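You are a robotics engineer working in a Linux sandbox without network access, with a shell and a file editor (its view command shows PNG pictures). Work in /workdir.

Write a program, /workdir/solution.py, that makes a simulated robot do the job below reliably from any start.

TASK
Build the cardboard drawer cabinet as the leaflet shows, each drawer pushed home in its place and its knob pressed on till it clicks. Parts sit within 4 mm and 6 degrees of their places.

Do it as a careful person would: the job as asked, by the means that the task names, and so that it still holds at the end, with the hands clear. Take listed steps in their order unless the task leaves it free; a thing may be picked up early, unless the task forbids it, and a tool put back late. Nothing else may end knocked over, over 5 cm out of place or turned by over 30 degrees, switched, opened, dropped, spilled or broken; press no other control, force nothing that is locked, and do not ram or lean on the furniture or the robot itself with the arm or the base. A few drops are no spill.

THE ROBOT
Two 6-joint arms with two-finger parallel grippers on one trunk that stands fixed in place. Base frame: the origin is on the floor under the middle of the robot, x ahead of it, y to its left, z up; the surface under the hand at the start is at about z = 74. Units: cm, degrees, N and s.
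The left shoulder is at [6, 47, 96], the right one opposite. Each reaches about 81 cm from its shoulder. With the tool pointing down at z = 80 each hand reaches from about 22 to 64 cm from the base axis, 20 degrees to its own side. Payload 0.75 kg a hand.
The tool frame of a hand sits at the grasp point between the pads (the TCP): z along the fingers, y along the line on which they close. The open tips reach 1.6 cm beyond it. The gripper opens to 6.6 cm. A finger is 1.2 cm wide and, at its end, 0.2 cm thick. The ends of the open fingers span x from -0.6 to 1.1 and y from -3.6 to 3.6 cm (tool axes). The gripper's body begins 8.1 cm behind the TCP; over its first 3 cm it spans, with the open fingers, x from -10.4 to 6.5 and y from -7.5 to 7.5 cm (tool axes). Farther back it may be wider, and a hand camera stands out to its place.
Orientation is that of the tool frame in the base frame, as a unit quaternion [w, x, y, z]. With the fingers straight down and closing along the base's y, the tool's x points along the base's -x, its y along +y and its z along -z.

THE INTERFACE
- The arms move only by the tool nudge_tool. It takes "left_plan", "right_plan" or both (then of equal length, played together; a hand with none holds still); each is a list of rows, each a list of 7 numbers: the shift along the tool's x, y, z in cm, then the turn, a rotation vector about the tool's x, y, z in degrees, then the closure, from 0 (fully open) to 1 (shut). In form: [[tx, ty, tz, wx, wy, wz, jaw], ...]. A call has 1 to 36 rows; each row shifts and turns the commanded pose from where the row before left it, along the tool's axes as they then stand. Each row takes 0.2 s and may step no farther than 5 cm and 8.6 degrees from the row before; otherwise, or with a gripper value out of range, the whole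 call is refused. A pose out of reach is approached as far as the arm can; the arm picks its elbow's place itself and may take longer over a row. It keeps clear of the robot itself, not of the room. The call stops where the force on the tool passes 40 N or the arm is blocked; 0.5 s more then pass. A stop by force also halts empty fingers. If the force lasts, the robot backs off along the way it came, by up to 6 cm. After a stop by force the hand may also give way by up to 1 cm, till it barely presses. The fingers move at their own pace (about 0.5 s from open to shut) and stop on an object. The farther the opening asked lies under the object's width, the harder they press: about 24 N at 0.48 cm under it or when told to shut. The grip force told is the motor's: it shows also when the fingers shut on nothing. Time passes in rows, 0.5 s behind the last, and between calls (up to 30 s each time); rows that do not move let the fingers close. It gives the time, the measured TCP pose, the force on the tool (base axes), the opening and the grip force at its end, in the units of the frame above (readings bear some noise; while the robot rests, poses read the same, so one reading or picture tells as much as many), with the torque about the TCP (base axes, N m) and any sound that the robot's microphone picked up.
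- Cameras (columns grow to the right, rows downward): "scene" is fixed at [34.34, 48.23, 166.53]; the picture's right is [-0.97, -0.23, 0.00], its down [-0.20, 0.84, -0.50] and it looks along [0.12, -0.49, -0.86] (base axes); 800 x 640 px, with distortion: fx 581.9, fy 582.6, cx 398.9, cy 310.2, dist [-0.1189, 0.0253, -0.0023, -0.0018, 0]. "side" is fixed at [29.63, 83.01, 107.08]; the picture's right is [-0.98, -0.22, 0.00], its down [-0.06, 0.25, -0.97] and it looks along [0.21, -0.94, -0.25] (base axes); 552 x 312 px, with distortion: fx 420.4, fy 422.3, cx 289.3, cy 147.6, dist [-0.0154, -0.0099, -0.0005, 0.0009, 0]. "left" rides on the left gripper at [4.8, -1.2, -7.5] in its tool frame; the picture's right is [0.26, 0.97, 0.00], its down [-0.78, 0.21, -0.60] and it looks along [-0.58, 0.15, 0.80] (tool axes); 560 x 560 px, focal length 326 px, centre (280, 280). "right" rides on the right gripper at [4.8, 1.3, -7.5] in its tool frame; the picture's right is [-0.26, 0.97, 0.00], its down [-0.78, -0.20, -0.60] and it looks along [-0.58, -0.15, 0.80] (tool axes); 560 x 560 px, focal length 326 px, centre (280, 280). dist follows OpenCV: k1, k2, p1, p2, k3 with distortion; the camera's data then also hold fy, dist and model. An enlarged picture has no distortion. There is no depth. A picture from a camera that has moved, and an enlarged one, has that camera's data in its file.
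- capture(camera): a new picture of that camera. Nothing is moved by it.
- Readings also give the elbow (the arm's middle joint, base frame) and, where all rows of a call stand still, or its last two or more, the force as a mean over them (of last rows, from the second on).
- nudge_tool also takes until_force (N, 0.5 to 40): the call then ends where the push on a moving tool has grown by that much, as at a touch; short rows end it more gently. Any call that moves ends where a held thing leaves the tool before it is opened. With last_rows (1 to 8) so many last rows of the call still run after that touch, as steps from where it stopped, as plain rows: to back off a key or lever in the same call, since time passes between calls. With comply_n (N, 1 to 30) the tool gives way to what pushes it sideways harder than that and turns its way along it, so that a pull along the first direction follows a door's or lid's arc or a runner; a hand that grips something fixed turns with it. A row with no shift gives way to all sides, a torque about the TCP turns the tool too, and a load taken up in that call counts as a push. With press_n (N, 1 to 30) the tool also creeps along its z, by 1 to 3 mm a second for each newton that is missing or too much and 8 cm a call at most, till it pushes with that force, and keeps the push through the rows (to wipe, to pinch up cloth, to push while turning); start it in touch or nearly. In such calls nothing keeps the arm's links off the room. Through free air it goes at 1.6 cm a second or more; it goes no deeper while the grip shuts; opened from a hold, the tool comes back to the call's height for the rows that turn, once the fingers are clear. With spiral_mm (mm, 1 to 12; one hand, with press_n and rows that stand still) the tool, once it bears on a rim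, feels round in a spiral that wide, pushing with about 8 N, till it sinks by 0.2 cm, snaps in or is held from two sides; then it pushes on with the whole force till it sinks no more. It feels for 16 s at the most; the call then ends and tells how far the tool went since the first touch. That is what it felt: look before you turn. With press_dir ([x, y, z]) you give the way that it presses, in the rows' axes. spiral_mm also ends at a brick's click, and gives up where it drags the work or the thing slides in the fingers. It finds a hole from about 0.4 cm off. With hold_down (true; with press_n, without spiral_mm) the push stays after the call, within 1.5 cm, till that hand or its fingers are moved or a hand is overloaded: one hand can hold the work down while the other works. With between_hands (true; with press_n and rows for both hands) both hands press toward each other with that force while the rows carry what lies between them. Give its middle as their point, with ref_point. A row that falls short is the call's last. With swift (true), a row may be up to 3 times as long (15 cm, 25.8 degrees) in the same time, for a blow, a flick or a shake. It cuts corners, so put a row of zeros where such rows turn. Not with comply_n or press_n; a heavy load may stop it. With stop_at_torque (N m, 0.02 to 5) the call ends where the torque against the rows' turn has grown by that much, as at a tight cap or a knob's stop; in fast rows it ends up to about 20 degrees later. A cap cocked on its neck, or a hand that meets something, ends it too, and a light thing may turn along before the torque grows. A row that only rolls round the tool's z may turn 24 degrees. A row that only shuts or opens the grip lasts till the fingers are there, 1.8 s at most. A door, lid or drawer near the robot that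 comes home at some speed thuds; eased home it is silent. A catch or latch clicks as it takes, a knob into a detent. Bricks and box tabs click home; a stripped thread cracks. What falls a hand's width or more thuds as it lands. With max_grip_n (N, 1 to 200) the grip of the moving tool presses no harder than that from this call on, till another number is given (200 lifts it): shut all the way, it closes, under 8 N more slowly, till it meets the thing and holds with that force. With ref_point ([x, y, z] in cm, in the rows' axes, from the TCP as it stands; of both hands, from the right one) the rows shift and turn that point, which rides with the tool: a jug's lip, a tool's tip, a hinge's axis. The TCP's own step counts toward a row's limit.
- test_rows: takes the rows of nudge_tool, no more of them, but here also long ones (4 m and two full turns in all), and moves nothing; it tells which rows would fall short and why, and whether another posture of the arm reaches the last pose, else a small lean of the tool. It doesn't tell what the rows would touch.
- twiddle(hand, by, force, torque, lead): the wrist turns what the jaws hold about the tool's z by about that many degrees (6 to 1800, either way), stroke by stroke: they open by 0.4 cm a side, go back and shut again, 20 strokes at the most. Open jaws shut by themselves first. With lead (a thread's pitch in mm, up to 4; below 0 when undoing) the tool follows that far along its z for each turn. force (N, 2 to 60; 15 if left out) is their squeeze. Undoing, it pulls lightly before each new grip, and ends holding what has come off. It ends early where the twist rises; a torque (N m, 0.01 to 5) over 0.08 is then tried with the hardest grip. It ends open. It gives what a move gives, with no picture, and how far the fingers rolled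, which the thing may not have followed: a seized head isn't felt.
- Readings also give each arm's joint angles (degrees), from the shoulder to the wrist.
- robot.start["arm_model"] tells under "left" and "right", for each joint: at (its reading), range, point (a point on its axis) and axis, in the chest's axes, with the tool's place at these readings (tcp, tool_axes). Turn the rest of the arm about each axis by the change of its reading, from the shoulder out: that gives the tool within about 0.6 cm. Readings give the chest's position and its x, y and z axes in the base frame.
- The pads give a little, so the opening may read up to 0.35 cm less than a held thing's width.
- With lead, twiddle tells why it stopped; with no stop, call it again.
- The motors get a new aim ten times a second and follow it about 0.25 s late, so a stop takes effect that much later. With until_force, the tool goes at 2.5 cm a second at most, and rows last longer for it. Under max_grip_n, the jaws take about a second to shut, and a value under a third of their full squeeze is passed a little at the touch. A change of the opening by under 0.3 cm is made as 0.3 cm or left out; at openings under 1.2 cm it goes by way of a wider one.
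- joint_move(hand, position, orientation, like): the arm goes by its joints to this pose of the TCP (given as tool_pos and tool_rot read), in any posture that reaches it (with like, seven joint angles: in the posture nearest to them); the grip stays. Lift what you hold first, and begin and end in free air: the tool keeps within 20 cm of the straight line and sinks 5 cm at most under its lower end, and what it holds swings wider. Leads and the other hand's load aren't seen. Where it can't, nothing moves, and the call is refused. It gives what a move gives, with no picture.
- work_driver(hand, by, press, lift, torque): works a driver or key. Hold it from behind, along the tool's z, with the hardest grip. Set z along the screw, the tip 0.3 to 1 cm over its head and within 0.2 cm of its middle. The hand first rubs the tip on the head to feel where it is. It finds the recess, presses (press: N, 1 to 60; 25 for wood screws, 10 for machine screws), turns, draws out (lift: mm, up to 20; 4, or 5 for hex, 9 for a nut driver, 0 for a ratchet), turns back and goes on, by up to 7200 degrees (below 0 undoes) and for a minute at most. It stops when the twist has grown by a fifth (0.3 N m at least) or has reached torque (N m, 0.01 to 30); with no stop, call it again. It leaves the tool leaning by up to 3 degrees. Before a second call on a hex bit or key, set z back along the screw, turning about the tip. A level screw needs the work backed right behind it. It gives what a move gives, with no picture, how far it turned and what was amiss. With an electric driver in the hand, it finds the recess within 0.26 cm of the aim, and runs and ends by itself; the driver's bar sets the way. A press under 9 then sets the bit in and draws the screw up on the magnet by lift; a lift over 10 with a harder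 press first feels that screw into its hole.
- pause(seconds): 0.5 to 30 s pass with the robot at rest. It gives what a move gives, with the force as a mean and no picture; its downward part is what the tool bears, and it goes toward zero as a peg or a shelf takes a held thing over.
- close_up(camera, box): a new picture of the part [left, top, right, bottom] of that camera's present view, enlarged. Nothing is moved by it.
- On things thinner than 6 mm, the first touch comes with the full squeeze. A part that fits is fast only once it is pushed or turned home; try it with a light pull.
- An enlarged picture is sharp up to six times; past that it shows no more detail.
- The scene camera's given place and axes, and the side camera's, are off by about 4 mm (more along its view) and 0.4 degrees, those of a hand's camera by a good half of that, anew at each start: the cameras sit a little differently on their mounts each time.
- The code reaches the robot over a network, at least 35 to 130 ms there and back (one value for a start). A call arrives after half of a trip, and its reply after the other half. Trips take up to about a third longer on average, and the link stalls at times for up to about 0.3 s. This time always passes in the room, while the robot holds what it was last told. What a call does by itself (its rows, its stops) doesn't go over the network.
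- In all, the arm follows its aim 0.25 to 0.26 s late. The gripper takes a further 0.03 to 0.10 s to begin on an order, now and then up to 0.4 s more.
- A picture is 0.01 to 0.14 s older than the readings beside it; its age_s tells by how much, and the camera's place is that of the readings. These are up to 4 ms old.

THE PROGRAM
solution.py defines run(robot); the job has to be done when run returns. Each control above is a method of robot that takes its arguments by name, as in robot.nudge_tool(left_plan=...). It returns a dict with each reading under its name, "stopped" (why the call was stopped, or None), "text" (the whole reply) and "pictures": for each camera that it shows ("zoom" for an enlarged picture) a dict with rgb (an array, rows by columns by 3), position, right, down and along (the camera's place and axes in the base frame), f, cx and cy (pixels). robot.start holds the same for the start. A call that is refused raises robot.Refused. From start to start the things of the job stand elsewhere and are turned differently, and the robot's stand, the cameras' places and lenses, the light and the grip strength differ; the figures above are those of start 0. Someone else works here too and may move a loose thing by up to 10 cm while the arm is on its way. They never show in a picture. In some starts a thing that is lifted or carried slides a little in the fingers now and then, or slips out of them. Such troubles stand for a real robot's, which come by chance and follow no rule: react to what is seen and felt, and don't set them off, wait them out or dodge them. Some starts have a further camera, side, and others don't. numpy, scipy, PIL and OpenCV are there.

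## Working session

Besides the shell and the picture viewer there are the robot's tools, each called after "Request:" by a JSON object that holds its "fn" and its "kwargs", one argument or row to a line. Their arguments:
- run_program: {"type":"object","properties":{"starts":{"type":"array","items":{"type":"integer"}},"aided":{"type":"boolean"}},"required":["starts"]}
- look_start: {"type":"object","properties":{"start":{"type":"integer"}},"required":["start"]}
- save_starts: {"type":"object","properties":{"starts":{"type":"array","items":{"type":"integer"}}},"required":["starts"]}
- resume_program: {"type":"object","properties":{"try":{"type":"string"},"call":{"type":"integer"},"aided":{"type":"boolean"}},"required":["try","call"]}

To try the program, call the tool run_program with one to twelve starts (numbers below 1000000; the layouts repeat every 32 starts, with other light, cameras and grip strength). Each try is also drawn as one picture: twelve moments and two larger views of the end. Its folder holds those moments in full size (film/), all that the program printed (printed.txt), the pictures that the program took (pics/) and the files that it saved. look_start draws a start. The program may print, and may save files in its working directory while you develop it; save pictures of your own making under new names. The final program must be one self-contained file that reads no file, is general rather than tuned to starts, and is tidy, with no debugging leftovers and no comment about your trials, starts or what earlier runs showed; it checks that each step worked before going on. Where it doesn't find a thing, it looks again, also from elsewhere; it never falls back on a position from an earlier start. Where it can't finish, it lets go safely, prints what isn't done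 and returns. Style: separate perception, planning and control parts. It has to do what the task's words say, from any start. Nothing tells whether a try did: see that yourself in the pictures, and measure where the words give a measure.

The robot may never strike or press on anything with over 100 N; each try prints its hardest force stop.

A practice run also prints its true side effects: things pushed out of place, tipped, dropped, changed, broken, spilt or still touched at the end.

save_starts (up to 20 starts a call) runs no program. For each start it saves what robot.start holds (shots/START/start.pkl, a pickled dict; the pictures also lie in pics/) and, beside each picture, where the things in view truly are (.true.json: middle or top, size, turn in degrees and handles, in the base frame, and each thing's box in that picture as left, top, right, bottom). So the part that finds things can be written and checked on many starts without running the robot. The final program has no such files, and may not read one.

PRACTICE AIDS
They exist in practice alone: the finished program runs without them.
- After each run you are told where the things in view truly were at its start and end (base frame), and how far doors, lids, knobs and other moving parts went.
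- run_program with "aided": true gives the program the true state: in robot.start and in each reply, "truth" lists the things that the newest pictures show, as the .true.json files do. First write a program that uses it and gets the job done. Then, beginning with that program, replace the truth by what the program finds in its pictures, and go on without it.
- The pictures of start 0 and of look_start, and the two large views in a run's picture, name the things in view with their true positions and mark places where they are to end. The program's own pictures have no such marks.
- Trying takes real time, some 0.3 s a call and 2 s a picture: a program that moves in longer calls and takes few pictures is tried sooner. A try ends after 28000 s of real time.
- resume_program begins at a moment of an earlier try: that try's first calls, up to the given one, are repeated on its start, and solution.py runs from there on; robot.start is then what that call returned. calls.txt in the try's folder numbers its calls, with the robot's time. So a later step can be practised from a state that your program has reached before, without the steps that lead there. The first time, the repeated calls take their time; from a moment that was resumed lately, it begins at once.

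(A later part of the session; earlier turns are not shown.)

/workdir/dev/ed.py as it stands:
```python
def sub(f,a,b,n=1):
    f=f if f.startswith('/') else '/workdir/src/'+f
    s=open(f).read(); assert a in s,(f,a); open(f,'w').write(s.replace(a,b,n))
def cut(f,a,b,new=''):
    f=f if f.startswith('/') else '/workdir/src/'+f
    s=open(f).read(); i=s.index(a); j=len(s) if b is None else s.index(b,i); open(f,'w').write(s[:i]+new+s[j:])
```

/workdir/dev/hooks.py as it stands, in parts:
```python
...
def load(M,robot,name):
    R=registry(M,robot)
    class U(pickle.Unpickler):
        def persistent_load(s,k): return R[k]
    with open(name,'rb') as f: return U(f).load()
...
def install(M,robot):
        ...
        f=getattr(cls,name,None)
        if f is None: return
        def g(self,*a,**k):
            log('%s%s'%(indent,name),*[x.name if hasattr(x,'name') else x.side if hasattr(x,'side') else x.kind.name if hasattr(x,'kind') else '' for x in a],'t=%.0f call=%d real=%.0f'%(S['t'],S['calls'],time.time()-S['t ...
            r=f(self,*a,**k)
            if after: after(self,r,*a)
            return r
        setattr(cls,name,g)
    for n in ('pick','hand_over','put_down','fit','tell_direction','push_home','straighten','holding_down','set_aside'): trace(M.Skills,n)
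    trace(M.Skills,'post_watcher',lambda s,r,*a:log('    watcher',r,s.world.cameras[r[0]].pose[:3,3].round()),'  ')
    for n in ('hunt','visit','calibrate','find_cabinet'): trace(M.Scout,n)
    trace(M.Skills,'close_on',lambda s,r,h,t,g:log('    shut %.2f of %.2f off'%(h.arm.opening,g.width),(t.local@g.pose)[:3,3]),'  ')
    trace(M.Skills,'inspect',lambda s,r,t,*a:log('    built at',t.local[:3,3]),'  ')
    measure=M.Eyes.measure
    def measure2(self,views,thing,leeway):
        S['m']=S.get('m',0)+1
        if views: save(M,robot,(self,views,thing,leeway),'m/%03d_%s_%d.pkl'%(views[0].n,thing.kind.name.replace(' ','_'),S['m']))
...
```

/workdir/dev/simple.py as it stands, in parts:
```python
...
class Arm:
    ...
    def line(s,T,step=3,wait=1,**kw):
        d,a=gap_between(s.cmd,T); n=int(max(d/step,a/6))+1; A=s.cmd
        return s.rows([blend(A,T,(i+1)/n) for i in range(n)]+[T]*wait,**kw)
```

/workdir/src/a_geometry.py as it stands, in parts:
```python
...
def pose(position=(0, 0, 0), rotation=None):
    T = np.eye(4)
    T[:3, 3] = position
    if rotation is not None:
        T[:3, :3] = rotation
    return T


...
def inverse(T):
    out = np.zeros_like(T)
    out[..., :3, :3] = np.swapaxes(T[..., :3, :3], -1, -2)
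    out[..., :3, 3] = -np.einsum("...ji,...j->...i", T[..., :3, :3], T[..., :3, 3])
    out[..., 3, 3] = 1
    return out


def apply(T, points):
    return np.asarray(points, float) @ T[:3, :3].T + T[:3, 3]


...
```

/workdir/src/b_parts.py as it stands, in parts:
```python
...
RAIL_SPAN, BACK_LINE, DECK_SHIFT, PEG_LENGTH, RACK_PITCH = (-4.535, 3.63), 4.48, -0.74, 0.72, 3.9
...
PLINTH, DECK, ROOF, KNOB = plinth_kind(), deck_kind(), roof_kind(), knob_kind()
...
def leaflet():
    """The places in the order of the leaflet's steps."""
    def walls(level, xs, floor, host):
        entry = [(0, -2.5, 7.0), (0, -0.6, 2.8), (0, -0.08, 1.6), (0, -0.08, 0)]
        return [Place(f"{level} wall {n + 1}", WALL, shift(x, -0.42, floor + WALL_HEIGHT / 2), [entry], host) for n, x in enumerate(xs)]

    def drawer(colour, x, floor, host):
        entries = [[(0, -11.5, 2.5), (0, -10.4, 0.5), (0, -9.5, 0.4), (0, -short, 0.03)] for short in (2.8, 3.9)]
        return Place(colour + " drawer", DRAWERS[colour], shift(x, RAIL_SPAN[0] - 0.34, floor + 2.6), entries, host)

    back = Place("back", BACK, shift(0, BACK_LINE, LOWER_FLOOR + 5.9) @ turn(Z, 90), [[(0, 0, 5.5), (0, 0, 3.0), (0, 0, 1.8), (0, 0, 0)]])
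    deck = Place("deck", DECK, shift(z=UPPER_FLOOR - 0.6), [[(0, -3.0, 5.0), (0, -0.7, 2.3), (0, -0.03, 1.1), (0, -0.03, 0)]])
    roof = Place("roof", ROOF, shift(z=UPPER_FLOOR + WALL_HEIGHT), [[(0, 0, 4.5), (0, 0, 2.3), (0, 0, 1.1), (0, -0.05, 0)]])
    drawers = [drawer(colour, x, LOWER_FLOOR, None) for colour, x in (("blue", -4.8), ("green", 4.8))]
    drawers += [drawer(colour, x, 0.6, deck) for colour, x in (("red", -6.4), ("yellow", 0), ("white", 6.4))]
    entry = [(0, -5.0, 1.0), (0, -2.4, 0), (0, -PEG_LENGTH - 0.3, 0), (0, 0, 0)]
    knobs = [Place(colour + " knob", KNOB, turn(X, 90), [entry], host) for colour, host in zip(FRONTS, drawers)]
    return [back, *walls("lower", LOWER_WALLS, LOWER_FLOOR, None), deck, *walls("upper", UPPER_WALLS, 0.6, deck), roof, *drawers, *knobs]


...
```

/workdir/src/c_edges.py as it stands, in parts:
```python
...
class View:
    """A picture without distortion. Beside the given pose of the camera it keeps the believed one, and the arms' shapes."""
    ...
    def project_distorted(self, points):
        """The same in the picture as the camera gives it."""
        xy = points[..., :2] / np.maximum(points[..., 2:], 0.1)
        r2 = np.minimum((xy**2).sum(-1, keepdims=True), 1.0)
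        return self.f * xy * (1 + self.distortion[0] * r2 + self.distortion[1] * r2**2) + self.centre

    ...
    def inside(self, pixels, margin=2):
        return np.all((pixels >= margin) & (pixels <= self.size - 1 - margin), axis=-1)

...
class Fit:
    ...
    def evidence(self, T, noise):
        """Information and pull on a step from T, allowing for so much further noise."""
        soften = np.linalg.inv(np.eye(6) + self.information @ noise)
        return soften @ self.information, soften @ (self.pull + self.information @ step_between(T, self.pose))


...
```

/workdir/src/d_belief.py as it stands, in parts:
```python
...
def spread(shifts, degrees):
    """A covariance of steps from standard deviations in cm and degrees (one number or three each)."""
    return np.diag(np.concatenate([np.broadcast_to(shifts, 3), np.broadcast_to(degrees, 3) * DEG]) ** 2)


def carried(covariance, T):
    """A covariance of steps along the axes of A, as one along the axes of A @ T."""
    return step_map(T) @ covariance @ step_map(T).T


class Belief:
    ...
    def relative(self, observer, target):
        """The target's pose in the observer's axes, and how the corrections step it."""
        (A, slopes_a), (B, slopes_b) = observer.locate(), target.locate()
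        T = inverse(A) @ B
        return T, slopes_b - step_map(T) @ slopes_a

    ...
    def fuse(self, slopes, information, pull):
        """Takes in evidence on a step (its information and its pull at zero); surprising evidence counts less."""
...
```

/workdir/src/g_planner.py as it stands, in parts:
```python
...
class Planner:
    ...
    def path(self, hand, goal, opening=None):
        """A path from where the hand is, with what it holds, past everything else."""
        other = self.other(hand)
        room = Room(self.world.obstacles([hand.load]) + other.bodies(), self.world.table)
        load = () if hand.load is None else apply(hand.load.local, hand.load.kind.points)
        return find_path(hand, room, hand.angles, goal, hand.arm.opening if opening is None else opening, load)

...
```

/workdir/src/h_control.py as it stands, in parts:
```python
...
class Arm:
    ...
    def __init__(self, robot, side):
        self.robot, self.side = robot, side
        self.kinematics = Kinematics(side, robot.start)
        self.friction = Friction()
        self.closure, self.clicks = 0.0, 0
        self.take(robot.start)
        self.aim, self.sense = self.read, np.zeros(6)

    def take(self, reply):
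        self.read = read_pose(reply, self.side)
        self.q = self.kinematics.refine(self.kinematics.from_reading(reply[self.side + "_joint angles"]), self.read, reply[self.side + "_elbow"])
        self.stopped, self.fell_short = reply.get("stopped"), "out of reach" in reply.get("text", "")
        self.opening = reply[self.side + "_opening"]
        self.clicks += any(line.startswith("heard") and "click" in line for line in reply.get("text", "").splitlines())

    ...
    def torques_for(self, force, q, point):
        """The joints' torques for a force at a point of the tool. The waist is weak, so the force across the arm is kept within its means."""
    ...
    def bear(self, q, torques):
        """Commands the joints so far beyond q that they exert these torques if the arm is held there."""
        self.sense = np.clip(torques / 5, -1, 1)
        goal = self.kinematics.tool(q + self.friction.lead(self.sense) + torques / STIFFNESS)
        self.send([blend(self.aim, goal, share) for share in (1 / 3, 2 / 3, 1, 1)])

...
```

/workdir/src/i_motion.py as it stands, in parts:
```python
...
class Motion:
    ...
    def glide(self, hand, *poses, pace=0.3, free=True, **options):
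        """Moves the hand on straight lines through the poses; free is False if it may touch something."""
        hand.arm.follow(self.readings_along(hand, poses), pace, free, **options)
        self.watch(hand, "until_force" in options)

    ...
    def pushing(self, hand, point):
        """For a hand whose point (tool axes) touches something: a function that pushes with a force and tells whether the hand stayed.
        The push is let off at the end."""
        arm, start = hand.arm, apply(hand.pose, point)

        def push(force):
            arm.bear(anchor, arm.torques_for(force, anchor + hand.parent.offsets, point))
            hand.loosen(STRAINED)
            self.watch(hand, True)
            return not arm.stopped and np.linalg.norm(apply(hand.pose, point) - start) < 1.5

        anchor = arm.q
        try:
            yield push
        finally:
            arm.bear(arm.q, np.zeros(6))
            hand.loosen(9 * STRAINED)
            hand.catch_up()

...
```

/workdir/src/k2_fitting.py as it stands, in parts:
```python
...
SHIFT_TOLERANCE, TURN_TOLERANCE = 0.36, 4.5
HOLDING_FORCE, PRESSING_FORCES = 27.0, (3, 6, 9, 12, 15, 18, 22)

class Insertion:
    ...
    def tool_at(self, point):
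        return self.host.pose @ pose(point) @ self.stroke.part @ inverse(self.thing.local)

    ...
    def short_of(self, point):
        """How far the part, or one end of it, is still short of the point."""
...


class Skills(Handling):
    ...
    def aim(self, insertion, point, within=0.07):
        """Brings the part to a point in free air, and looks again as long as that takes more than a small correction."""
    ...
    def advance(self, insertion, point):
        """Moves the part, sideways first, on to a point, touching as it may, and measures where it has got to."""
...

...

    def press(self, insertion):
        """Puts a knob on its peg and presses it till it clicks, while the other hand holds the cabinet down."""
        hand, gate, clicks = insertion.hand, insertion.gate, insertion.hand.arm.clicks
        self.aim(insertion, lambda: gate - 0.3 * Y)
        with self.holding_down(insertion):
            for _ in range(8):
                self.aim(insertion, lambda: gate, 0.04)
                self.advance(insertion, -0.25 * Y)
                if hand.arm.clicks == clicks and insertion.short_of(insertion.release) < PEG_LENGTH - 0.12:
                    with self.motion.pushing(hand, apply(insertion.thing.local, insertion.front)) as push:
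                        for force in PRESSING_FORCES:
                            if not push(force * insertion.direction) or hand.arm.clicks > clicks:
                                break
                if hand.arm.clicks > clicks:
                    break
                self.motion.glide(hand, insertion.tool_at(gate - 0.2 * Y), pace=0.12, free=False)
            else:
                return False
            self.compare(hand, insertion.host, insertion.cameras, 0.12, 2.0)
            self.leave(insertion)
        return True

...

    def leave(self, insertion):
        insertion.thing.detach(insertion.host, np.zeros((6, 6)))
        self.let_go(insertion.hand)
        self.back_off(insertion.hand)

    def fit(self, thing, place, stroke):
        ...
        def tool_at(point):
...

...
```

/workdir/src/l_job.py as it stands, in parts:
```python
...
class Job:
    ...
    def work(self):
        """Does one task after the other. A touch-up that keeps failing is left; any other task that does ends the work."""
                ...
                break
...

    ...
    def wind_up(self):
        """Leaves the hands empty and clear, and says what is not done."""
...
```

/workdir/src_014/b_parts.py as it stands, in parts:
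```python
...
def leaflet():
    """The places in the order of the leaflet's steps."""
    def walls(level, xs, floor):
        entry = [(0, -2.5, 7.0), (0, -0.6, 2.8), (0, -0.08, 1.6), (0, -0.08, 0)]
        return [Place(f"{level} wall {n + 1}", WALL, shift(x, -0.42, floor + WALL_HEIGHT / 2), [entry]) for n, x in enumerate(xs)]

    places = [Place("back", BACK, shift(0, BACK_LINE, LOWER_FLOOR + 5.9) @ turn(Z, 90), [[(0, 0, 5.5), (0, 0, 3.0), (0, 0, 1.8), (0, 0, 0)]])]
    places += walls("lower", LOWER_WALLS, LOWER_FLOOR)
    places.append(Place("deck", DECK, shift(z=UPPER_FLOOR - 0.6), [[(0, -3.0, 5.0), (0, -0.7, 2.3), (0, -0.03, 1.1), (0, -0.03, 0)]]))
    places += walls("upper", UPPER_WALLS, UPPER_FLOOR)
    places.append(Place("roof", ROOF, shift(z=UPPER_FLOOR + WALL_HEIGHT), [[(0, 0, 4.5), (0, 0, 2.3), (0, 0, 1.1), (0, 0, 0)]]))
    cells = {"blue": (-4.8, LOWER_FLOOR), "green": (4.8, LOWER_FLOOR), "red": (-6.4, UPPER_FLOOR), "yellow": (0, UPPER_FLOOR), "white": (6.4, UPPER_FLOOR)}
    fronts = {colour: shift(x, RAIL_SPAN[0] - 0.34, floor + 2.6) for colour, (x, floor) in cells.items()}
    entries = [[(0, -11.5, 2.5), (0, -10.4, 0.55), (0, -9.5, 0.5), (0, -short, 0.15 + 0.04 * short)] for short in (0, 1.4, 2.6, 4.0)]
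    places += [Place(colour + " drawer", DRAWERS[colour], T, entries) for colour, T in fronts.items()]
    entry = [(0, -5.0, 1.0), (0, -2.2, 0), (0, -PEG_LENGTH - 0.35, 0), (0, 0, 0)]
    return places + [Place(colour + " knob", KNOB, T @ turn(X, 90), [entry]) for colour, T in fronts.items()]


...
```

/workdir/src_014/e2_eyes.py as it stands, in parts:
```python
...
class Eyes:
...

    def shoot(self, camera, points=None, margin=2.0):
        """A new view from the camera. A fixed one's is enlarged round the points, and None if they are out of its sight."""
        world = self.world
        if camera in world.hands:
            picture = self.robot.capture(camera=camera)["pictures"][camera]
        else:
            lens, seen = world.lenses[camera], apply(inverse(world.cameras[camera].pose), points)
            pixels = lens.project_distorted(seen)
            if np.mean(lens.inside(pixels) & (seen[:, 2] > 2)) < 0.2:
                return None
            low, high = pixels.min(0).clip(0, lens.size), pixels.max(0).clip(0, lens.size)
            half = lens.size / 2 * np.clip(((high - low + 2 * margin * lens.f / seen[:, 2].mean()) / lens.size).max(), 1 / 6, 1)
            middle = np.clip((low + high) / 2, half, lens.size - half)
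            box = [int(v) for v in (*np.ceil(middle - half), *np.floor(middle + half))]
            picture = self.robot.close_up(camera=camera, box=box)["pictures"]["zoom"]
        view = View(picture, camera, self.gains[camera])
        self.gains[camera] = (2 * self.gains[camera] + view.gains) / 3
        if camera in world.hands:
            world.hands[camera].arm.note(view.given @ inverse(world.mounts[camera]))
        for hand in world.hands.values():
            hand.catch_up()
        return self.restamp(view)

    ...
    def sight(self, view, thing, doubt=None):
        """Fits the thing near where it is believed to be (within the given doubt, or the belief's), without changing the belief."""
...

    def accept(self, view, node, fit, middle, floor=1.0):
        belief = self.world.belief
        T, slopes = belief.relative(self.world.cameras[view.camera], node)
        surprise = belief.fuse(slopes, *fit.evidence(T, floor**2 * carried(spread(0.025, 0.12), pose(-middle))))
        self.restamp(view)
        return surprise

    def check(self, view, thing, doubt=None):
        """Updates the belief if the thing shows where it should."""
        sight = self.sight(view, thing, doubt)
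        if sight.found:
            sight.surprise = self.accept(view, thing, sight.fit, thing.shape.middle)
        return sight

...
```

```bash
cd /workdir; n=$(grep -n "^== blue knob" runs/020_start12/log.txt | head -1 | cut -d: -f1); sed -n "$n,$((n+330))p" runs/020_start12/log.txt | grep -E "knob|settle|shut|watcher" | cut -c1-110 | head -40; cat shots/0/pics/000_scene.true.json | python -c "
import json,sys
for t in json.load(sys.stdin):
    if 'knob' in t['name']: print(t); break"
```

```text
== blue knob t=1334 call=990 real=2900
 pick knob  t=1334 call=990 real=2901
   #532 right knob s0.84 n52 c0.86 ok [-0.07  0.44  0.69] [-0.7  2.1  4.4]
   #532 right knob s0.76 n61 c0.84 ok [-0.2  -0.39 -0.04] [-0.3 -0.4 -0.8]
    settle 0.23 -> 0.11 in 1
   #533 right knob s0.85 n50 c0.91 ok [0.05 0.08 0.22] [0.4 0.2 0.1]
   #533 right knob s0.87 n67 c0.85 ok [-0.03  0.03 -0.13] [-0.1  0.3 -0.2]
    settle 0.08 -> 0.08 in 0
  close_on right knob  t=1350 call=996 real=2925
    shut 1.56 of 1.72 off [-0.09 -0.    0.02]
   #534 right knob(held) s0.62 n60 c0.80 ok [ 0.04  0.04 -0.39] [ 0.4  0.9 -0. ]
 fit knob blue knob  t=1353 call=999 real=2933
  post_watcher  knob  t=1369 call=1001 real=2978
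    watcher ['left', 'right'] [33. 23. 86.]
   #535 left knob(held) s0.23 n29 c0.79 NO [ 0.11 -0.02 -0.36] [-1.6 -0.8 -0.1]
   #536 right knob(held) s0.61 n50 c0.78 ok [ 0.1  -0.01  0.25] [ 0.4  0.2 -0.1]
   #537 scene knob(held) s0.29 n43 c0.71 NO [-0.04 -0.06  0.14] [-0.7 -0.2 -0. ]
   #538 side knob(held) s0.00 n0 c0.00 -- [0. 0. 0.] [0. 0. 0.]
   #535 left knob(held) s0.55 n29 c0.81 ok [ 0.14  0.02 -0.51] [-1.4 -3.2 -0.1]
   #536 right knob(held) s0.38 n48 c0.80 ok [ 0.01 -0.02  0.31] [-2.  -2.7 -0.7]
   #537 scene knob(held) s0.58 n66 c0.74 ok [ 0.03 -0.1   0.03] [ 2.8 -2.   0.6]
   #535 left knob(held) s0.56 n30 c0.81 ok [ 0.05  0.05 -0.  ] [ 0.1 -0.1 -0.3]
   #537 scene knob(held) s0.28 n43 c0.72 NO [ 0.03 -0.07  0.36] [-1.6 -0.8  0.1]
   #535 left knob(held) s0.55 n29 c0.81 ok [ 0.14  0.02 -0.51] [-1.4 -3.2 -0.1]
   #536 right knob(held) s0.38 n48 c0.80 ok [ 0.01 -0.02  0.31] [-2.  -2.7 -0.7]
   #537 scene knob(held) s0.58 n66 c0.74 ok [ 0.03 -0.1   0.03] [ 2.8 -2.   0.6]
   #539 left knob(held) s0.16 n23 c0.74 NO [ 0.09 -0.15  0.08] [-1.9 -1.4 -0.1]
   #540 right knob(held) s0.64 n50 c0.81 ok [0.02 0.02 0.03] [ 0.7  0.2 -0.1]
   #539 left knob(held) s0.42 n26 c0.86 ok [ 0.07  0.07 -0.73] [ 2.7 -0.4  0. ]
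   #540 right knob(held) s0.46 n50 c0.84 ok [-0.01 -0.    0.57] [-0.9 -0.8 -0. ]
   #539 left knob(held) s0.44 n27 c0.85 ok [0.05 0.04 0.01] [-0.  -0.8 -0.4]
   #540 right knob(held) s0.64 n50 c0.81 ok [0.02 0.03 0.07] [ 0.8  1.3 -0.2]
   #539 left knob(held) s0.08 n21 c0.71 NO [ 0.04 -0.05  0.02] [-0.2 -0.6  0. ]
   #540 right knob(held) s0.65 n50 c0.81 ok [-0.   -0.01 -0.02] [-0.4 -0.  -0.2]
    settle 0.20 -> 0.12 in 3
   #542 right knob(held) s0.64 n52 c0.79 ok [-0.01  0.    0.12] [-0.2 -0.1  0.1]
   #544 scene knob(held) s0.00 n0 c0.00 -- [0. 0. 0.] [0. 0. 0.]
   #545 side knob(held) s0.27 n33 c0.80 NO [-0.01  0.    0.02] [-0.6 -0.4 -0. ]
   #545 side knob(held) s0.34 n39 c0.63 ok [-0.17  0.28  0.21] [ 0.5  0.1 -0.4]
   #542 right knob(held) s0.17 n48 c0.77 NO [ 0.2  -0.16 -0.01] [ 1.3  0.9 -0.7]Traceback (most recent call last):
  File "<string>", line 4, in <module>
    if 'knob' in t['name']: print(t); break
                 ~^^^^^^^^
TypeError: string indices must be integers, not 'str'
```

```bash
cd /workdir; cat src/g_planner.py src/g2_site.py
```

```text
from e2_eyes import *  # dev

# =============================================================================
# Planning, part 1: free space, postures and paths
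# Joint angles here are the true ones.
# =============================================================================

PLATFORM_FRONT, PLATFORM_TOP, FARTHEST = 16.5, 83.5, 78.0
TRAVEL_MARGIN = 2.0


class Room:
    """What an arm has to keep clear of: shapes, the table, the robot's own stand and the room's wall."""

    def __init__(self, obstacles, table, floor=TRAY_TOP, margin=0.0):
        self.obstacles = [(shape, inverse(T), apply(T, shape.middle)) for shape, T in obstacles]
        self.table, self.floor, self.margin = table, floor, margin

    def clearance(self, balls):
        """For each set of balls its least distance from everything, as far as the travel margin."""
        centres, radii = balls[..., :3].reshape(-1, 3), balls[..., 3].ravel() + self.margin
        free = np.full(len(radii), TRAVEL_MARGIN)
        if self.table is not None:
            x, y, z = centres.T
            fixed = [z - self.floor, y - self.table.right, FARTHEST - x, np.maximum(x - PLATFORM_FRONT, z - PLATFORM_TOP)]
            free = np.minimum(free, np.min(fixed, axis=0) - radii)
        low, high = centres.min(0), centres.max(0)
        for shape, back, middle in self.obstacles:
            if np.linalg.norm(middle - middle.clip(low, high)) < shape.radius + radii.max() + TRAVEL_MARGIN:
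                local = apply(back, centres)
                near = np.flatnonzero(np.maximum(local - shape.high, shape.low - local).max(1) - radii < free)
                if len(near):
                    free[near] = np.minimum(free[near], shape.clearance(local[near]) - radii[near])
        return free.reshape(balls.shape[:-1]).min(-1)


def placed_balls(poses, balls):
    centres = np.einsum("mij,nj->mni", poses[:, :3, :3], balls[:, :3]) + poses[:, None, :3, 3]
    return np.concatenate([centres, np.broadcast_to(balls[:, 3:], (*centres.shape[:2], 1))], axis=2)


def arm_balls(hand, angles, opening, load=()):
    """For each posture the balls round the hand, the forearm and the load's points (tool axes)."""
    poses, joints, _ = hand.arm.kinematics.chain(np.atleast_2d(angles))
    own = np.vstack([hand_balls(hand.side, round(opening, 1)), np.pad(np.reshape(load, (-1, 3)), ((0, 0), (0, 1)))])
    forearm = joints[:, 2, None] + np.linspace(0, 0.85, 6)[:, None] * (joints[:, 3] - joints[:, 2])[:, None]
    return np.concatenate([placed_balls(poses, own), np.pad(forearm, ((0, 0), (0, 0), (0, 1)), constant_values=3.8)], axis=1)


def swept_balls(side, poses, opening):
    """The hand's balls along straight lines between tool poses of one orientation."""
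    places = np.concatenate([np.linspace(a, b, 2 + int(np.linalg.norm(b - a) / 0.8)) for a, b in itertools.pairwise(poses[:, :3, 3])])
    steps = np.repeat(poses[:1], len(places), axis=0)
    steps[:, :3, 3] = places
    return placed_balls(steps, hand_balls(side, round(opening, 1)))


def strain(hand, angles):
    """How awkward postures are: near a joint's end, with a straight wrist or with much roll; inf where impossible."""
    reading = angles - hand.parent.offsets
    slack = np.minimum(reading - JOINT_LOW, JOINT_HIGH - reading) / DEG
    cost = (np.maximum(1 - slack / 18, 0) ** 2).sum(-1) + np.maximum(2 - np.abs(reading[..., 4]) / (11 * DEG), 0) ** 2
    cost += 0.4 * (reading[..., 3] / (90 * DEG)) ** 2 + 0.1 * (reading[..., 5] / (90 * DEG)) ** 2 + 0.2 * (reading[..., 4] < 0)
    return np.where(np.nan_to_num(slack.min(-1), nan=-1) > 0, cost, np.inf)


def postures(hand, poses):
    """For ways of a few tool poses each (..., k, 4, 4): the angles at each pose, and the way's strain."""
    angles = np.stack([hand.arm.kinematics.solve(poses, flipped) for flipped in (False, True)])
    jumps = np.nan_to_num(np.abs(np.diff(angles, axis=-2))).max((-1, -2), initial=0) > 60 * DEG
    costs = np.where(jumps, np.inf, strain(hand, angles).max(-1))
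    return np.where((costs[0] <= costs[1])[..., None, None], angles[0], angles[1]), costs.min(0)


def find_path(hand, room, start, goal, opening, load=()):
    """Postures after the start that lead to the goal on straight joint moves; None if there is no such path."""
    kinematics = hand.arm.kinematics
    ends = kinematics.tool([start, goal])[:, :3, 3]
    at_ends = room.clearance(arm_balls(hand, [start, goal], opening, load))

    def passable(a, b):
        angles = np.linspace(a, b, 2 + int((np.abs(b - a) * [55, 55, 45, 20, 25, 12]).sum() / 1.6))
        away = np.linalg.norm(kinematics.tool(angles)[:, None, :3, 3] - ends, axis=2)
        needed = np.minimum(TRAVEL_MARGIN - 0.1, (at_ends - 0.12 + 0.15 * away).min(1))
        return np.all(room.clearance(arm_balls(hand, angles, opening, load)) >= needed)

    if passable(start, goal):
        return [goal]
    rng = np.random.default_rng(0)
    nodes = [start, goal]
    for q in (start, goal):
        T = kinematics.tool(q)
        ways_out = [lifted(T, (0, 0, h)) for h in (3, 7, 12, 18)] + [lifted(T @ shift(z=-d), (0, 0, h)) for d in (4, 9) for h in (0, 6)]
        nodes += [kinematics.nearest(W, q) for W in ways_out] + [q - a * DEG * np.eye(6)[1] for a in (8, 20, 35)]
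    for scatter in (0.4, 1.0, 2.0):
        share = rng.uniform(size=(30, 1))
        drawn = start + share * (goal - start) + scatter * DEG * (rng.normal(size=(30, 6)) * [20, 14, 16, 14, 20, 25] - [0, 22, 0, 0, 0, 0])
        extra = [q for q in nodes[2:] + list(drawn) if np.all((q > JOINT_LOW) & (q < JOINT_HIGH))]
        nodes = nodes[:2] + [q for q in extra if room.clearance(arm_balls(hand, q, opening, load))[0] > min(at_ends.min(), 1.0)]
        lengths = np.linalg.norm((np.array(nodes)[:, None] - nodes) * [1, 1, 0.8, 0.4, 0.5, 0.3], axis=2) + 0.05
        checked = set()
        for _ in range(150):
            before = csgraph.dijkstra(lengths, indices=0, return_predecessors=True)[1]
            if before[1] < 0:
                break
            chain = [1]
            while chain[0] != 0:
                chain.insert(0, before[chain[0]])
            for edge in itertools.pairwise(chain):
                if edge not in checked and not passable(nodes[edge[0]], nodes[edge[1]]):
                    lengths[edge] = lengths[edge[::-1]] = 0
                    break
                checked.add(edge)
            else:
                return [nodes[i] for i in chain[1:]]
    return None


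# =============================================================================
# Planning, part 2: which hand takes a part how, and by which route it gets to its place
# =============================================================================

HOVER, HANDOVER_COST, REGRASP_COST = 5.0, 4.0, 6.0
LIFTING_REACH = 52.0  # with the wrist farther out, the shoulder can hardly lift the plinth


@dataclass(eq=False)
class Stroke:
    """A hand's straight way to a grasp on a part that is at a pose, with the joint angles at the way's points."""

    hand: Hand
    grasp: Grasp
    part: np.ndarray
    angles: np.ndarray
    cost: float
    entry: list = None
    lift: float = 0.0


@dataclass(eq=False)
class Step:
    """One move of a route: "pick", "hand over" (with the giver's stroke first), "put down" or "fit"."""

    action: str
    strokes: list

    @property
    def cost(self):
        return sum(stroke.cost for stroke in self.strokes)


def tightness(clearance):
    return math.inf if clearance < 0.05 else 2.0 * max(1 - clearance / 0.7, 0) ** 2


def lift_for(kind, T, obstacles):
    """How far a part has to go straight up to be clear of its neighbours."""
    points = apply(T, kind.points)
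    tops = [points[:, 2].min() + 2.0]
    for shape, other in obstacles:
        corners = apply(other, shape.vertices)
        if np.linalg.norm(points[:, None, :2] - corners[::1 + len(corners) // 40, :2], axis=2).min() < 4.5:
            tops.append(corners[:, 2].max())
    return min(max(tops) - points[:, 2].min() + 1.5, 7.5)


def picks(hand, kind, T, obstacles, table, grasps=None):
    """The strokes by which the hand can take up a part that rests at T, the least strained first."""
    grasps = grasps or kind.grasps
    lift = lift_for(kind, T, obstacles)
    at = T @ np.array([grasp.pose for grasp in grasps])
    ways = np.stack([at @ shift(z=-HOVER), at, shift(z=lift) @ at], axis=1)
    angles, costs = postures(hand, ways)
    costs += [grasp.cost for grasp in grasps]
    if kind is PLINTH:
        stretch = np.linalg.norm((at @ shift(z=-HAND_LENGTH))[:, :2, 3] - hand.arm.kinematics.shoulder[:2], axis=1)
        costs += (np.maximum(stretch - LIFTING_REACH, 0) / 3) ** 2
    floor = min(apply(T, kind.shape.vertices)[:, 2].min(), TRAY_TOP) - 0.1
    room, own = Room(obstacles, table, floor), Room([(kind.shape, T)], None)
    for i in np.argsort(costs)[: np.isfinite(costs).sum()]:
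        if placed_balls(at[i : i + 1], hand_balls(hand.side, 1.0))[0, :, 2].min() < floor:
            continue
        coming, going = swept_balls(hand.side, ways[i, :2], grasps[i].opening), swept_balls(hand.side, ways[i, 1:], grasps[i].width)
        clearance = room.clearance(np.concatenate([coming, going])).min()
        if clearance > 0.05 and own.clearance(coming).min() > -0.07 and room.clearance(arm_balls(hand, angles[i], 1.0)[:, -6:]).min() > 0:
            yield Stroke(hand, grasps[i], T, angles[i], costs[i] + tightness(clearance), lift=lift)


def fittings(hand, place, base, obstacles, table, grasps=None):
    """The strokes by which the hand can bring a part into its place on a host at base, the least strained first."""
    kind = place.kind
    options = list(itertools.product(range(len(place.entries)), kind.symmetries if grasps else kind.symmetries[:1], grasps or kind.grasps))
    at = np.array([place.pose @ S @ grasp.pose for _, S, grasp in options])
    shifts = np.array([[pose(point) for point in entry] for entry in place.entries])[[n for n, _, _ in options]]
    ways = base @ shifts @ at[:, None]
    ways = np.concatenate([ways, ways[:, -1:] @ shift(z=-HOVER)], axis=1)
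    angles, costs = postures(hand, ways)
    costs += [grasp.cost + 0.7 * n for n, _, grasp in options]
    room = Room(obstacles, table, TRAY_TOP - 0.2)
    for i in np.argsort(costs)[: np.isfinite(costs).sum()]:
        n, S, grasp = options[i]
        clearance = room.clearance(swept_balls(hand.side, ways[i, -2:], grasp.opening)).min()
        if clearance > 0.05:
            clearance = min(clearance, room.clearance(swept_balls(hand.side, ways[i, :-1], grasp.width)).min())
        if clearance > 0.05 and room.clearance(arm_balls(hand, angles[i], 1.0)[:, -6:]).min() > 0:
            for S, twin in [(S, grasp)] if grasps else kind.twins[grasp]:
                yield Stroke(hand, twin, place.pose @ S, angles[i], costs[i] + tightness(clearance), entry=place.entries[n])


@functools.cache
def turns_in_air():
    ups = [v for v in itertools.product((-1, 0, 1), repeat=3) if any(v)]
    tipped = [inverse(frame((0, 0, 0), up, np.cross(up, (0.3, 0.5, 0.8)))) for up in ups]
    return np.array([turn(Z, yaw) @ T for T in tipped for yaw in range(0, 360, 24)])


@functools.lru_cache(maxsize=4000)
def link_costs(kind, grasp):
    """Rough costs of getting from a grasp to each of the kind's grasps: in the air, and by way of the table."""
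    relative = inverse(grasp.pose) @ kind.grasp_poses
    apart = np.degrees(np.arccos(relative[:, 2, 2].clip(-1, 1)))
    in_air = np.where(apart > 50, HANDOVER_COST + ((apart - 115) / 70) ** 2, np.inf)
    giver = Room([(hand_shape(round(opening, 1)), np.eye(4)) for opening in (grasp.width, grasp.opening)] + [(CAMERA_SHAPE, np.eye(4))], None)
    for opening in {other.opening for other in kind.grasps}:
        same = np.flatnonzero(np.isfinite(in_air) & [other.opening == opening for other in kind.grasps])
        if len(same):
            clearances = giver.clearance(placed_balls(relative[same], hand_balls("right", round(opening - 0.7, 1))))
            in_air[same] += [tightness(c / 2) for c in clearances]
    by_table = np.full(len(relative), np.inf)
    for rest in kind.rests:
        first, second = np.degrees(np.arccos(-(rest @ grasp.pose)[2, 2].clip(-1, 1))), np.degrees(np.arccos(-(rest @ kind.grasp_poses)[:, 2, 2].clip(-1, 1)))
        if first < 76 and is_steady(kind, rest):
            by_table = np.minimum(by_table, np.where(second < 76, REGRASP_COST + (first / 50) ** 2 + (second / 50) ** 2, np.inf))
    return in_air + kind.grasp_costs, by_table + kind.grasp_costs


def is_steady(kind, rest):
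    """Whether a part can be left like that: not a panel on its edge, and not the back where it can't be pinched."""
    return kind is not BACK and (kind is not WALL or abs(rest[2, 0]) > 0.9)


def eyes_round(target, distance, azimuths, elevations):
    return np.array([target + distance * (direction(a) * math.cos(e * DEG) + Z * math.sin(e * DEG)) for a in azimuths for e in elevations])


def share_shown(shape, T, eye, bodies):
    """How much of the shape shows from the eye past the bodies, as a share of the square round it."""
    middle = apply(T, shape.middle)
    sight = frame(middle, middle - eye, -Z + 0.01 * X)
    rays = apply(sight, np.mgrid[-1:1:16j, -1:1:16j, 0:0:1j].reshape(3, -1).T * shape.radius) - eye
    reach = shape.cast(apply(inverse(T), eye), rays @ T[:3, :3])[0]
    hits = rays[np.isfinite(reach)] * reach[np.isfinite(reach), None]
    return np.sum(~hidden(hits, [(body, shift(*-eye) @ at) for body, at in bodies])) / len(rays)


class Planner:
    def __init__(self, world):
        self.world = world
        self.hands = list(world.hands.values())

    def other(self, hand):
        return self.hands[1 - self.hands.index(hand)]

    def path(self, hand, goal, opening=None):
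        """A path from where the hand is, with what it holds, past everything else."""
        other = self.other(hand)
        room = Room(self.world.obstacles([hand.load]) + other.bodies(), self.world.table)
        load = () if hand.load is None else apply(hand.load.local, hand.load.kind.points)
        return find_path(hand, room, hand.angles, goal, hand.arm.opening if opening is None else opening, load)

    def parking(self, hand):
        """A posture that leaves the table to the other arm and to the cameras."""
        outward = 1 if hand.side == "left" else -1
        return np.array([10 * outward + 15 * (outward < 0), -38, 116, 0, 82, 0]) * DEG

    def easiest(self, hand, angles, costs, room, opening):
        """The least costly of the postures that is free, or None."""
        load = () if hand.load is None else apply(hand.load.local, hand.load.kind.points)
        costs = costs + 0.3 * np.nan_to_num(np.abs(angles - hand.angles).max(1))
        for i in np.argsort(costs)[: min(np.isfinite(costs).sum(), 600)]:
            if room.clearance(arm_balls(hand, angles[i], opening, load))[0] > TRAVEL_MARGIN - 0.1:
                return angles[i]
        return None

    def facing(self, hand, target, eyes):
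        """Postures and their strain, eye by eye, in which the hand's camera sees the target above the fingers."""
        cameras = [frame(eye, target - eye, -Z + 0.01 * X) @ turn(Z, roll) @ turn(X, -17) for eye in eyes for roll in range(0, 360, 20)]
        angles, costs = postures(hand, (np.array(cameras) @ inverse(self.world.mounts[hand.side]))[:, None])
        return angles[:, 0], costs.reshape(len(eyes), -1)

    def viewpoint(self, hand, target, distance, azimuths=range(0, 360, 30), elevations=(50, 65, 80)):
        angles, costs = self.facing(hand, target, eyes_round(target, distance, azimuths, elevations))
        return self.easiest(hand, angles, costs.ravel(), Room(self.world.obstacles(), self.world.table), FULL_OPENING)

    def watching(self, hand, stroke, thing, T):
        """A free posture from which the hand sees much of a part at T while the other hand makes its stroke; None if there is none."""
        working = [stroke.hand.arm.kinematics.bodies(q, stroke.grasp.opening) for q in stroke.angles]
        obstacles, target = self.world.obstacles([thing]), apply(T, thing.shape.middle)
        camera = self.world.cameras[hand.side].pose
        eyes = np.vstack([*(eyes_round(target, near + 0.9 * thing.shape.radius, range(0, 360, 20), (18, 32, 48)) for near in (17, 24)), camera[:3, 3]])
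        angles, costs = self.facing(hand, target, eyes)
        ahead = apply(inverse(camera @ turn(X, 17)), target)
        angles[-1], costs[-1] = hand.angles, np.inf
        if unit(ahead)[2] > math.cos(16 * DEG) and ahead[2] < 36:
            costs[-1, -1] = -0.3
        shown = np.array([np.isfinite(row).any() and share_shown(thing.shape, T, eye, obstacles + working[-2]) for eye, row in zip(eyes, costs)], float)
        shown /= np.linalg.norm(eyes - target, axis=1)
        costs += np.where(shown > 0, -5 * np.sqrt(shown / max(shown.max(), 1e-9)), np.inf)[:, None]
        room = Room(obstacles + [body for bodies in working for body in bodies] + [(thing.shape, shift(z=6) @ T)], self.world.table, margin=1.0)
        return self.easiest(hand, angles, costs.ravel(), room, FULL_OPENING)

    def holding(self, hand, roof, stroke, point):
        """A stroke by which the hand can bear on the roof near a point while the other hand makes its stroke; None if there is none."""
        working = [body for q in stroke.angles for body in stroke.hand.arm.kinematics.bodies(q, stroke.grasp.opening)]
        across = apply(inverse(roof.pose), point)[0]
        holds = [replace(hold, cost=hold.cost + 0.15 * abs(apply(hold.pose, FINGERTIP)[0] - 0.7 * across)) for hold in HOLDS]
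        room = Room(working, None)
        options = picks(hand, ROOF, roof.pose, self.world.obstacles([roof]), self.world.table, holds)
        return next((option for option in options if room.clearance(arm_balls(hand, option.angles[:2], 0.0)).min() > 1.2), None)

    def showing(self, hand, camera):
        """A free posture in which the hand shows the telling side of its load to a fixed camera; None if there is none."""
        thing, eye = hand.load, self.world.cameras[camera].pose[:3, 3]
        spots = [(x, y, z) for x in (38, 48) for y in (-12, 2, 16) for z in (100, 108)]
        parts = np.concatenate([pose(spot) @ turns_in_air() @ pose(-thing.shape.middle) for spot in spots])
        facing = np.einsum("ni,ni->n", parts[:, :3, :3] @ thing.kind.telling, unit(eye - parts[:, :3, 3]))
        parts, facing = parts[facing > 0.55], facing[facing > 0.55]
        angles, costs = postures(hand, (parts @ inverse(thing.local))[:, None])
        for i in np.flatnonzero(np.isfinite(costs)):
            links = hand.arm.kinematics.bodies(angles[i, 0], hand.arm.opening)[1:3]
            costs[i] += 4 * hidden(apply(parts[i], thing.shape.vertices[:8]) - eye, [(shape, shift(*-eye) @ T) for shape, T in links]).mean() - facing[i]
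        return self.easiest(hand, angles[:, 0], costs, Room(self.world.obstacles([thing]), self.world.table), hand.arm.opening)

    def handover(self, kind, giver, given, taker, taken, obstacles):
        """The best meeting of both hands in the air, or None."""
        table = self.world.table
        spots = [(x, y, z) for x in (36, 44, 52) for y in (-6, 6) for z in (93, 101)]
        parts = np.concatenate([pose(spot) @ turns_in_air() @ pose(-kind.shape.middle) for spot in spots])
        costs = np.array([0.04 * (z - 93) + 0.5 * (not table.is_bare(np.array([[x, y]]))[0]) for x, y, z in spots]).repeat(len(turns_in_air()))
        sides = []
        for hand, grasp in ((giver, given), (taker, taken)):
            wrists = (parts @ grasp.pose @ shift(z=-HAND_LENGTH))[:, :3, 3]
            costs = costs + np.where((np.linalg.norm(wrists - hand.arm.kinematics.shoulder, axis=1) < 60) & (wrists[:, 2] > 88), 0, np.inf)
        parts, costs = parts[np.isfinite(costs)], costs[np.isfinite(costs)]
        for hand, grasp in ((giver, given), (taker, taken)):
            at = parts @ grasp.pose
            ways = np.stack([at @ shift(z=-HOVER - 1), at], axis=1)
            angles, strains = postures(hand, ways)
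            sides.append((hand, grasp, angles, ways, strains))
            costs = costs + strains
        room = Room(obstacles, table)
        for i in np.argsort(costs)[: min(np.isfinite(costs).sum(), 12)]:
            clearances = []
            for (hand, grasp, angles, ways, _), (other, held, across, _, _) in (sides, sides[::-1]):
                facing = Room(other.arm.kinematics.bodies(across[i, 1], held.width), None)
                load = apply(inverse(grasp.pose), kind.points)
                clearances.append(room.clearance(arm_balls(hand, angles[i], grasp.opening, load)).min() - 1.2)
                clearances.append(facing.clearance(swept_balls(hand.side, ways[i], grasp.opening)).min())
                clearances.append(facing.clearance(arm_balls(hand, angles[i], grasp.width)).min())
            if min(clearances) > 0.1:
                return Step("hand over", [Stroke(hand, grasp, parts[i], angles[i], costs[i] / 2) for hand, grasp, angles, _, _ in sides])
        return None

    def put_down(self, kind, giver, given, taker, taken, obstacles, steady=True):
        """The best way to leave the part on a free piece of the table for the next grasp, or None."""
        table = self.world.table
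        reach = np.linalg.norm(kind.shape.high - kind.shape.low) / 2
        rests = [rest for rest in kind.rests if (is_steady(kind, rest) or not steady) and max((rest @ grasp.pose)[2, 2] for grasp in (given, taken)) < -0.2]
        parts = np.array([flat_pose(x, y, TABLE_TOP, yaw) @ rest for x, y in table.free_spots(obstacles, 0.75 * reach + 1) for yaw in range(0, 360, 20) for rest in rests])
        if len(parts) == 0:
            return None
        costs = sum(postures(hand, (parts @ grasp.pose)[:, None])[1] for hand, grasp in ((giver, given), (taker, taken)))
        for i in np.argsort(costs)[: min(np.isfinite(costs).sum(), 12)]:
            strokes = [next(picks(hand, kind, parts[i], obstacles, table, [grasp]), None) for hand, grasp in ((giver, given), (taker, taken))]
            if None not in strokes:
                return Step("put down", strokes)
        return None

    def route(self, thing, goals, shunned=(), most=4):
        """The cheapest steps from where the part is to the end of one of the strokes that goals(hand, grasps) gives."""
        kind, table, obstacles = thing.kind, self.world.table, self.world.obstacles([thing])
        ends = {(stroke.hand, stroke.grasp): stroke for hand in self.hands for stroke in reversed(list(goals(hand, None)))}
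        queue, order, done = [], itertools.count(), set()
        beyond = HANDOVER_COST + min((stroke.cost for stroke in ends.values()), default=math.inf)

        def penalty(grasp):
            return 3.0 * shunned.count(grasp)

        def push(cost, hold, steps, link=None):
            ahead = 0 if hold is None else min(ends[hold].cost - hold[1].cost if hold in ends else math.inf, beyond)
            if cost + ahead < math.inf and hold not in done:
                heapq.heappush(queue, (cost + ahead, next(order), cost, hold, steps, link))

        if thing.loose:
            for hand in self.hands:
                for stroke in picks(hand, kind, thing.pose, obstacles, table):
                    push(stroke.cost + penalty(stroke.grasp), (hand, stroke.grasp), [Step("pick", [stroke])])
        else:
            hold = (thing.parent, replace(thing.parent.grasp, pose=inverse(thing.local)))
            ends.update({hold: replace(stroke, cost=stroke.cost + penalty(thing.parent.grasp)) for stroke in itertools.islice(goals(hold[0], [hold[1]]), 1)})
            push(0.0, hold, [])
        trials = 0
        while queue and trials < 250:
            _, _, cost, hold, steps, link = heapq.heappop(queue)
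            if hold is None:
                return steps
            if hold in done:
                continue
            if link is not None:
                trials += 1
                step = link[0](kind, *link[1], *hold, obstacles)
                if step is not None:
                    push(cost + 0.3 * step.cost + penalty(hold[1]), hold, steps + [step])
                continue
            done.add(hold)
            if hold in ends:
                push(cost + ends[hold].cost - hold[1].cost, None, steps + [Step("fit", [ends[hold]])])
            if len(steps) < most:
                in_air, by_table = link_costs(kind, hold[1])
                for i in np.flatnonzero(np.isfinite(in_air)) if kind is not PLINTH else ():
                    push(cost + in_air[i], (self.other(hold[0]), kind.grasps[i]), steps, (self.handover, hold))
                for i, hand in itertools.product(np.flatnonzero(np.isfinite(by_table)), self.hands):
                    push(cost + by_table[i], (hand, kind.grasps[i]), steps, (self.put_down, hold))
        return None

    def route_to_place(self, thing, place, shunned=()):
        obstacles, base = self.world.obstacles([thing]), self.world.host_of(place).pose
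        return self.route(thing, lambda hand, grasps: fittings(hand, place, base, obstacles, self.world.table, grasps), shunned)

    def route_to_rest(self, thing, T, shunned=(), most=3):
        obstacles = self.world.obstacles([thing])
        return self.route(thing, lambda hand, grasps: picks(hand, thing.kind, T, obstacles, self.world.table, grasps), shunned, most)
from g_planner import *  # dev

# =============================================================================
# Planning, part 3: where on the table to build
# =============================================================================


def rehearse(world, site, limit):
    """The strain of fitting the parts with the plinth at the site, as long as it stays under the limit."""
    total = 0.0
    waiting = [thing for thing in world.things if thing is not world.plinth]
    for n in sorted(range(len(LEAFLET)), key=lambda n: LEAFLET[n].kind not in DRAWERS.values()):
        place, later = LEAFLET[n], [other.kind for other in LEAFLET[n + 1 :]]
        obstacles = [(PLINTH.shape, site)] + [(other.kind.shape, site @ other.host_pose @ other.pose) for other in LEAFLET[:n]]
        obstacles += [(thing.kind.shape, thing.pose) for thing in waiting if thing.kind in later]
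        costs = []
        for hand in sorted(world.hands.values(), key=lambda hand: (hand.side == "left") != (place.kind in (WALL, BACK, ROOF))):
            stroke = next(fittings(hand, place, site @ place.host_pose, obstacles, world.table), None)
            costs.append(math.inf if stroke is None else stroke.cost + 3.0 * len(costs))
            if min(costs) < 4:
                break
        total += min(costs)
        if total > limit:
            return math.inf
    return total


def sites(world):
    """Poses of the plinth on bare table with the cabinet's front about toward the robot, the most central first."""
    table = world.table
    table.bare |= ndimage.binary_dilation(table.footprint(PLINTH.shape, world.plinth.pose), iterations=2) & ndimage.binary_closing(table.bare, iterations=16)
    room = table.room_at(world.obstacles([world.plinth]))
    ranked = []
    for x, y, yaw in itertools.product(np.arange(44, 59, 2.0), np.arange(-18, 9, 1.0), range(230, 311, 10)):
        T = flat_pose(x, y, TABLE_TOP, yaw)
        margin = room[table.index(apply(T, PLINTH.points))].min()
        if margin > 0.6:
            ranked.append((((x - 51) / 4) ** 2 + ((y + 6) / 8) ** 2 + ((yaw - 272) / 20) ** 2 + max(2.5 - margin, 0), T))
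    return [T for _, T in sorted(ranked, key=lambda entry: entry[0])]


def choose_site(world, planner):
    """Where the cabinet is the easiest to build, of the places that the plinth can get to; None if there is none."""
    plinth, distinct = world.plinth, []
    for T in sites(world):
        if len(distinct) < 40 and not any(distance < 2.5 and angle < 12 for distance, angle in (gap_between(T, other) for other in distinct)):
            distinct.append(T)
    best, lowest = plinth.pose, rehearse(world, plinth.pose, 90) - 8 if plinth.loose else math.inf
    for steps, tried, enough in ((1, 10, 0), (1, 40, 42), (2, 3, 42)):
        for T in distinct[:tried] if lowest > enough else ():
            route = planner.route_to_rest(plinth, T, most=steps)
            if route is not None:
                carrying = sum(2 + 0.5 * step.cost for step in route[1:])
                cost = carrying + rehearse(world, T, min(lowest, 90) - carrying)
                best, lowest = (T, cost) if cost < lowest else (best, lowest)
    return best if lowest < math.inf else None
```

```bash
cd /workdir; cp src/k2_fitting.py /tmp/k2_with_holding.py; cat dev/ed.py | head -20; python - <<'E'
import sys; sys.path.insert(0,'dev')
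from ed import *
sub('h_control.py','self.closure, self.clicks = 0.0, 0','self.closure, self.snaps = 0.0, 0')
sub('h_control.py','''self.clicks += any(line.startswith("heard") and "click" in line for line in reply.get("text", "").splitlines())''',
 '''self.snaps += any(line.startswith("heard") and ("snap" in line or "click" in line) for line in reply.get("text", "").splitlines())''')
cut('e2_eyes.py','    def shoot(self','        view = View(picture','''    def framing(self, camera, points, margin):
        """The box round the points in the camera's picture, and its share of that picture's width; None if they are out of its sight."""
        lens, seen = self.world.lenses[camera], apply(inverse(self.world.cameras[camera].pose), points)
        pixels = lens.project_distorted(seen)
        if np.mean(lens.inside(pixels) & (seen[:, 2] > 2)) < 0.2:
            return None, 1.0
        low, high = pixels.min(0).clip(0, lens.size), pixels.max(0).clip(0, lens.size)
        share = np.clip(((high - low + 2 * margin * lens.f / seen[:, 2].mean()) / lens.size).max(), 1 / 6, 1)
        half = share * lens.size / 2
        middle = np.clip((low + high) / 2, half, lens.size - half)
        return [int(v) for v in (*np.ceil(middle - half), *np.floor(middle + half))], share

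    def shoot(self, camera, points=None, margin=2.0):
        """A new view from the camera, enlarged round the points. A fixed camera gives None if they are out of its sight."""
        world = self.world
        box, share = (None, 1.0) if points is None else self.framing(camera, points, margin)
        if camera in world.hands and share > 0.5:
            picture = self.robot.capture(camera=camera)["pictures"][camera]
        elif box is None:
            return None
        else:
            picture = self.robot.close_up(camera=camera, box=box)["pictures"]["zoom"]
''')
sub('e2_eyes.py','''    def accept(self, view, node, fit, middle, floor=1.0):
        belief = self.world.belief
        T, slopes = belief.relative(self.world.cameras[view.camera], node)
        surprise = belief.fuse(slopes, *fit.evidence(T, floor**2 * carried(spread(0.025, 0.12), pose(-middle))))''','''    def accept(self, view, node, fit, middle, floor=1.0, size_doubt=0.0):
        """Takes in a fit. The doubt about the apparent size, as a share, is one about the distance."""
        belief = self.world.belief
        T, slopes = belief.relative(self.world.cameras[view.camera], node)
        farther = size_doubt * np.pad(middle - inverse(T)[:3, 3], (0, 3))
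        noise = floor**2 * carried(spread(0.025, 0.12), pose(-middle)) + np.outer(farther, farther)
        surprise = belief.fuse(slopes, *fit.evidence(T, noise))''')
sub('e2_eyes.py','self.accept(view, thing, sight.fit, thing.shape.middle)','self.accept(view, thing, sight.fit, thing.shape.middle, size_doubt=0.07 * (thing.kind is KNOB))')
cut('k2_fitting.py','    def press(self','    def leave(self','''    def press(self, insertion):
        """Puts a knob on its peg and presses it till it snaps home."""
        hand, gate, snaps = insertion.hand, insertion.gate, insertion.hand.arm.snaps
        self.aim(insertion, lambda: gate - 0.4 * Y)
        for _ in range(5):
            self.aim(insertion, lambda: gate, 0.04)
            if hand.arm.snaps == snaps:
                self.advance(insertion, -0.25 * Y)
            if hand.arm.snaps == snaps and insertion.short_of(insertion.release) < PEG_LENGTH - 0.1:
                with self.motion.pushing(hand, apply(insertion.thing.local, insertion.front)) as push:
                    for force in PRESSING_FORCES:
                        if not push(force * insertion.direction) or hand.arm.snaps > snaps:
                            break
            if hand.arm.snaps > snaps:
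                return True
            self.motion.glide(hand, insertion.tool_at(gate - 0.2 * Y), pace=0.12, free=False)
        return False

''')
sub('k2_fitting.py','HOLDING_FORCE, PRESSING_FORCES = 27.0, (3, 6, 9, 12, 15, 18, 22)','PRESSING_FORCES = (1, 2, 2, 3, 3, 4, 4, 5, 5, 6, 7, 8)')
sub('i_motion.py','''            arm.bear(anchor, arm.torques_for(force, anchor + hand.parent.offsets, point))''','''            arm.bear(arm.q, arm.torques_for(force, hand.angles, point))''')
sub('i_motion.py','''        anchor = arm.q
''','')
sub('i_motion.py','- start) < 1.5','- start) < 1.8')
sub('b_parts.py','(0, -PEG_LENGTH - 0.3, 0)','(0, -PEG_LENGTH - 0.35, 0)')
E
cat > dev/x2.py <<'E'
import hooks, numpy as np
def then(job):
    import l_job as M
    for h in job.world.hands.values(): h.arm.snaps=0
    job.work(); job.wind_up()
E
cat > solution.py <<'E'
import sys
sys.path[:0]=['/workdir/src','/workdir/dev']
import l_job as M, hooks, x2
def run(robot):
    hooks.run(M,robot,resume='/workdir/runs/020_start0/ck_blue_knob_1047.pkl',then=x2.then,patience=3,advances=8)
E
sed -i "s/,'holding_down'//" dev/hooks.py; OMP_NUM_THREADS=1 python -c "import solution"
```

```text
def sub(f,a,b,n=1):
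    f=f if f.startswith('/') else '/workdir/src/'+f
    s=open(f).read(); assert a in s,(f,a); open(f,'w').write(s.replace(a,b,n))
def cut(f,a,b,new=''):
    f=f if f.startswith('/') else '/workdir/src/'+f
    s=open(f).read(); i=s.index(a); j=len(s) if b is None else s.index(b,i); open(f,'w').write(s[:i]+new+s[j:])
```

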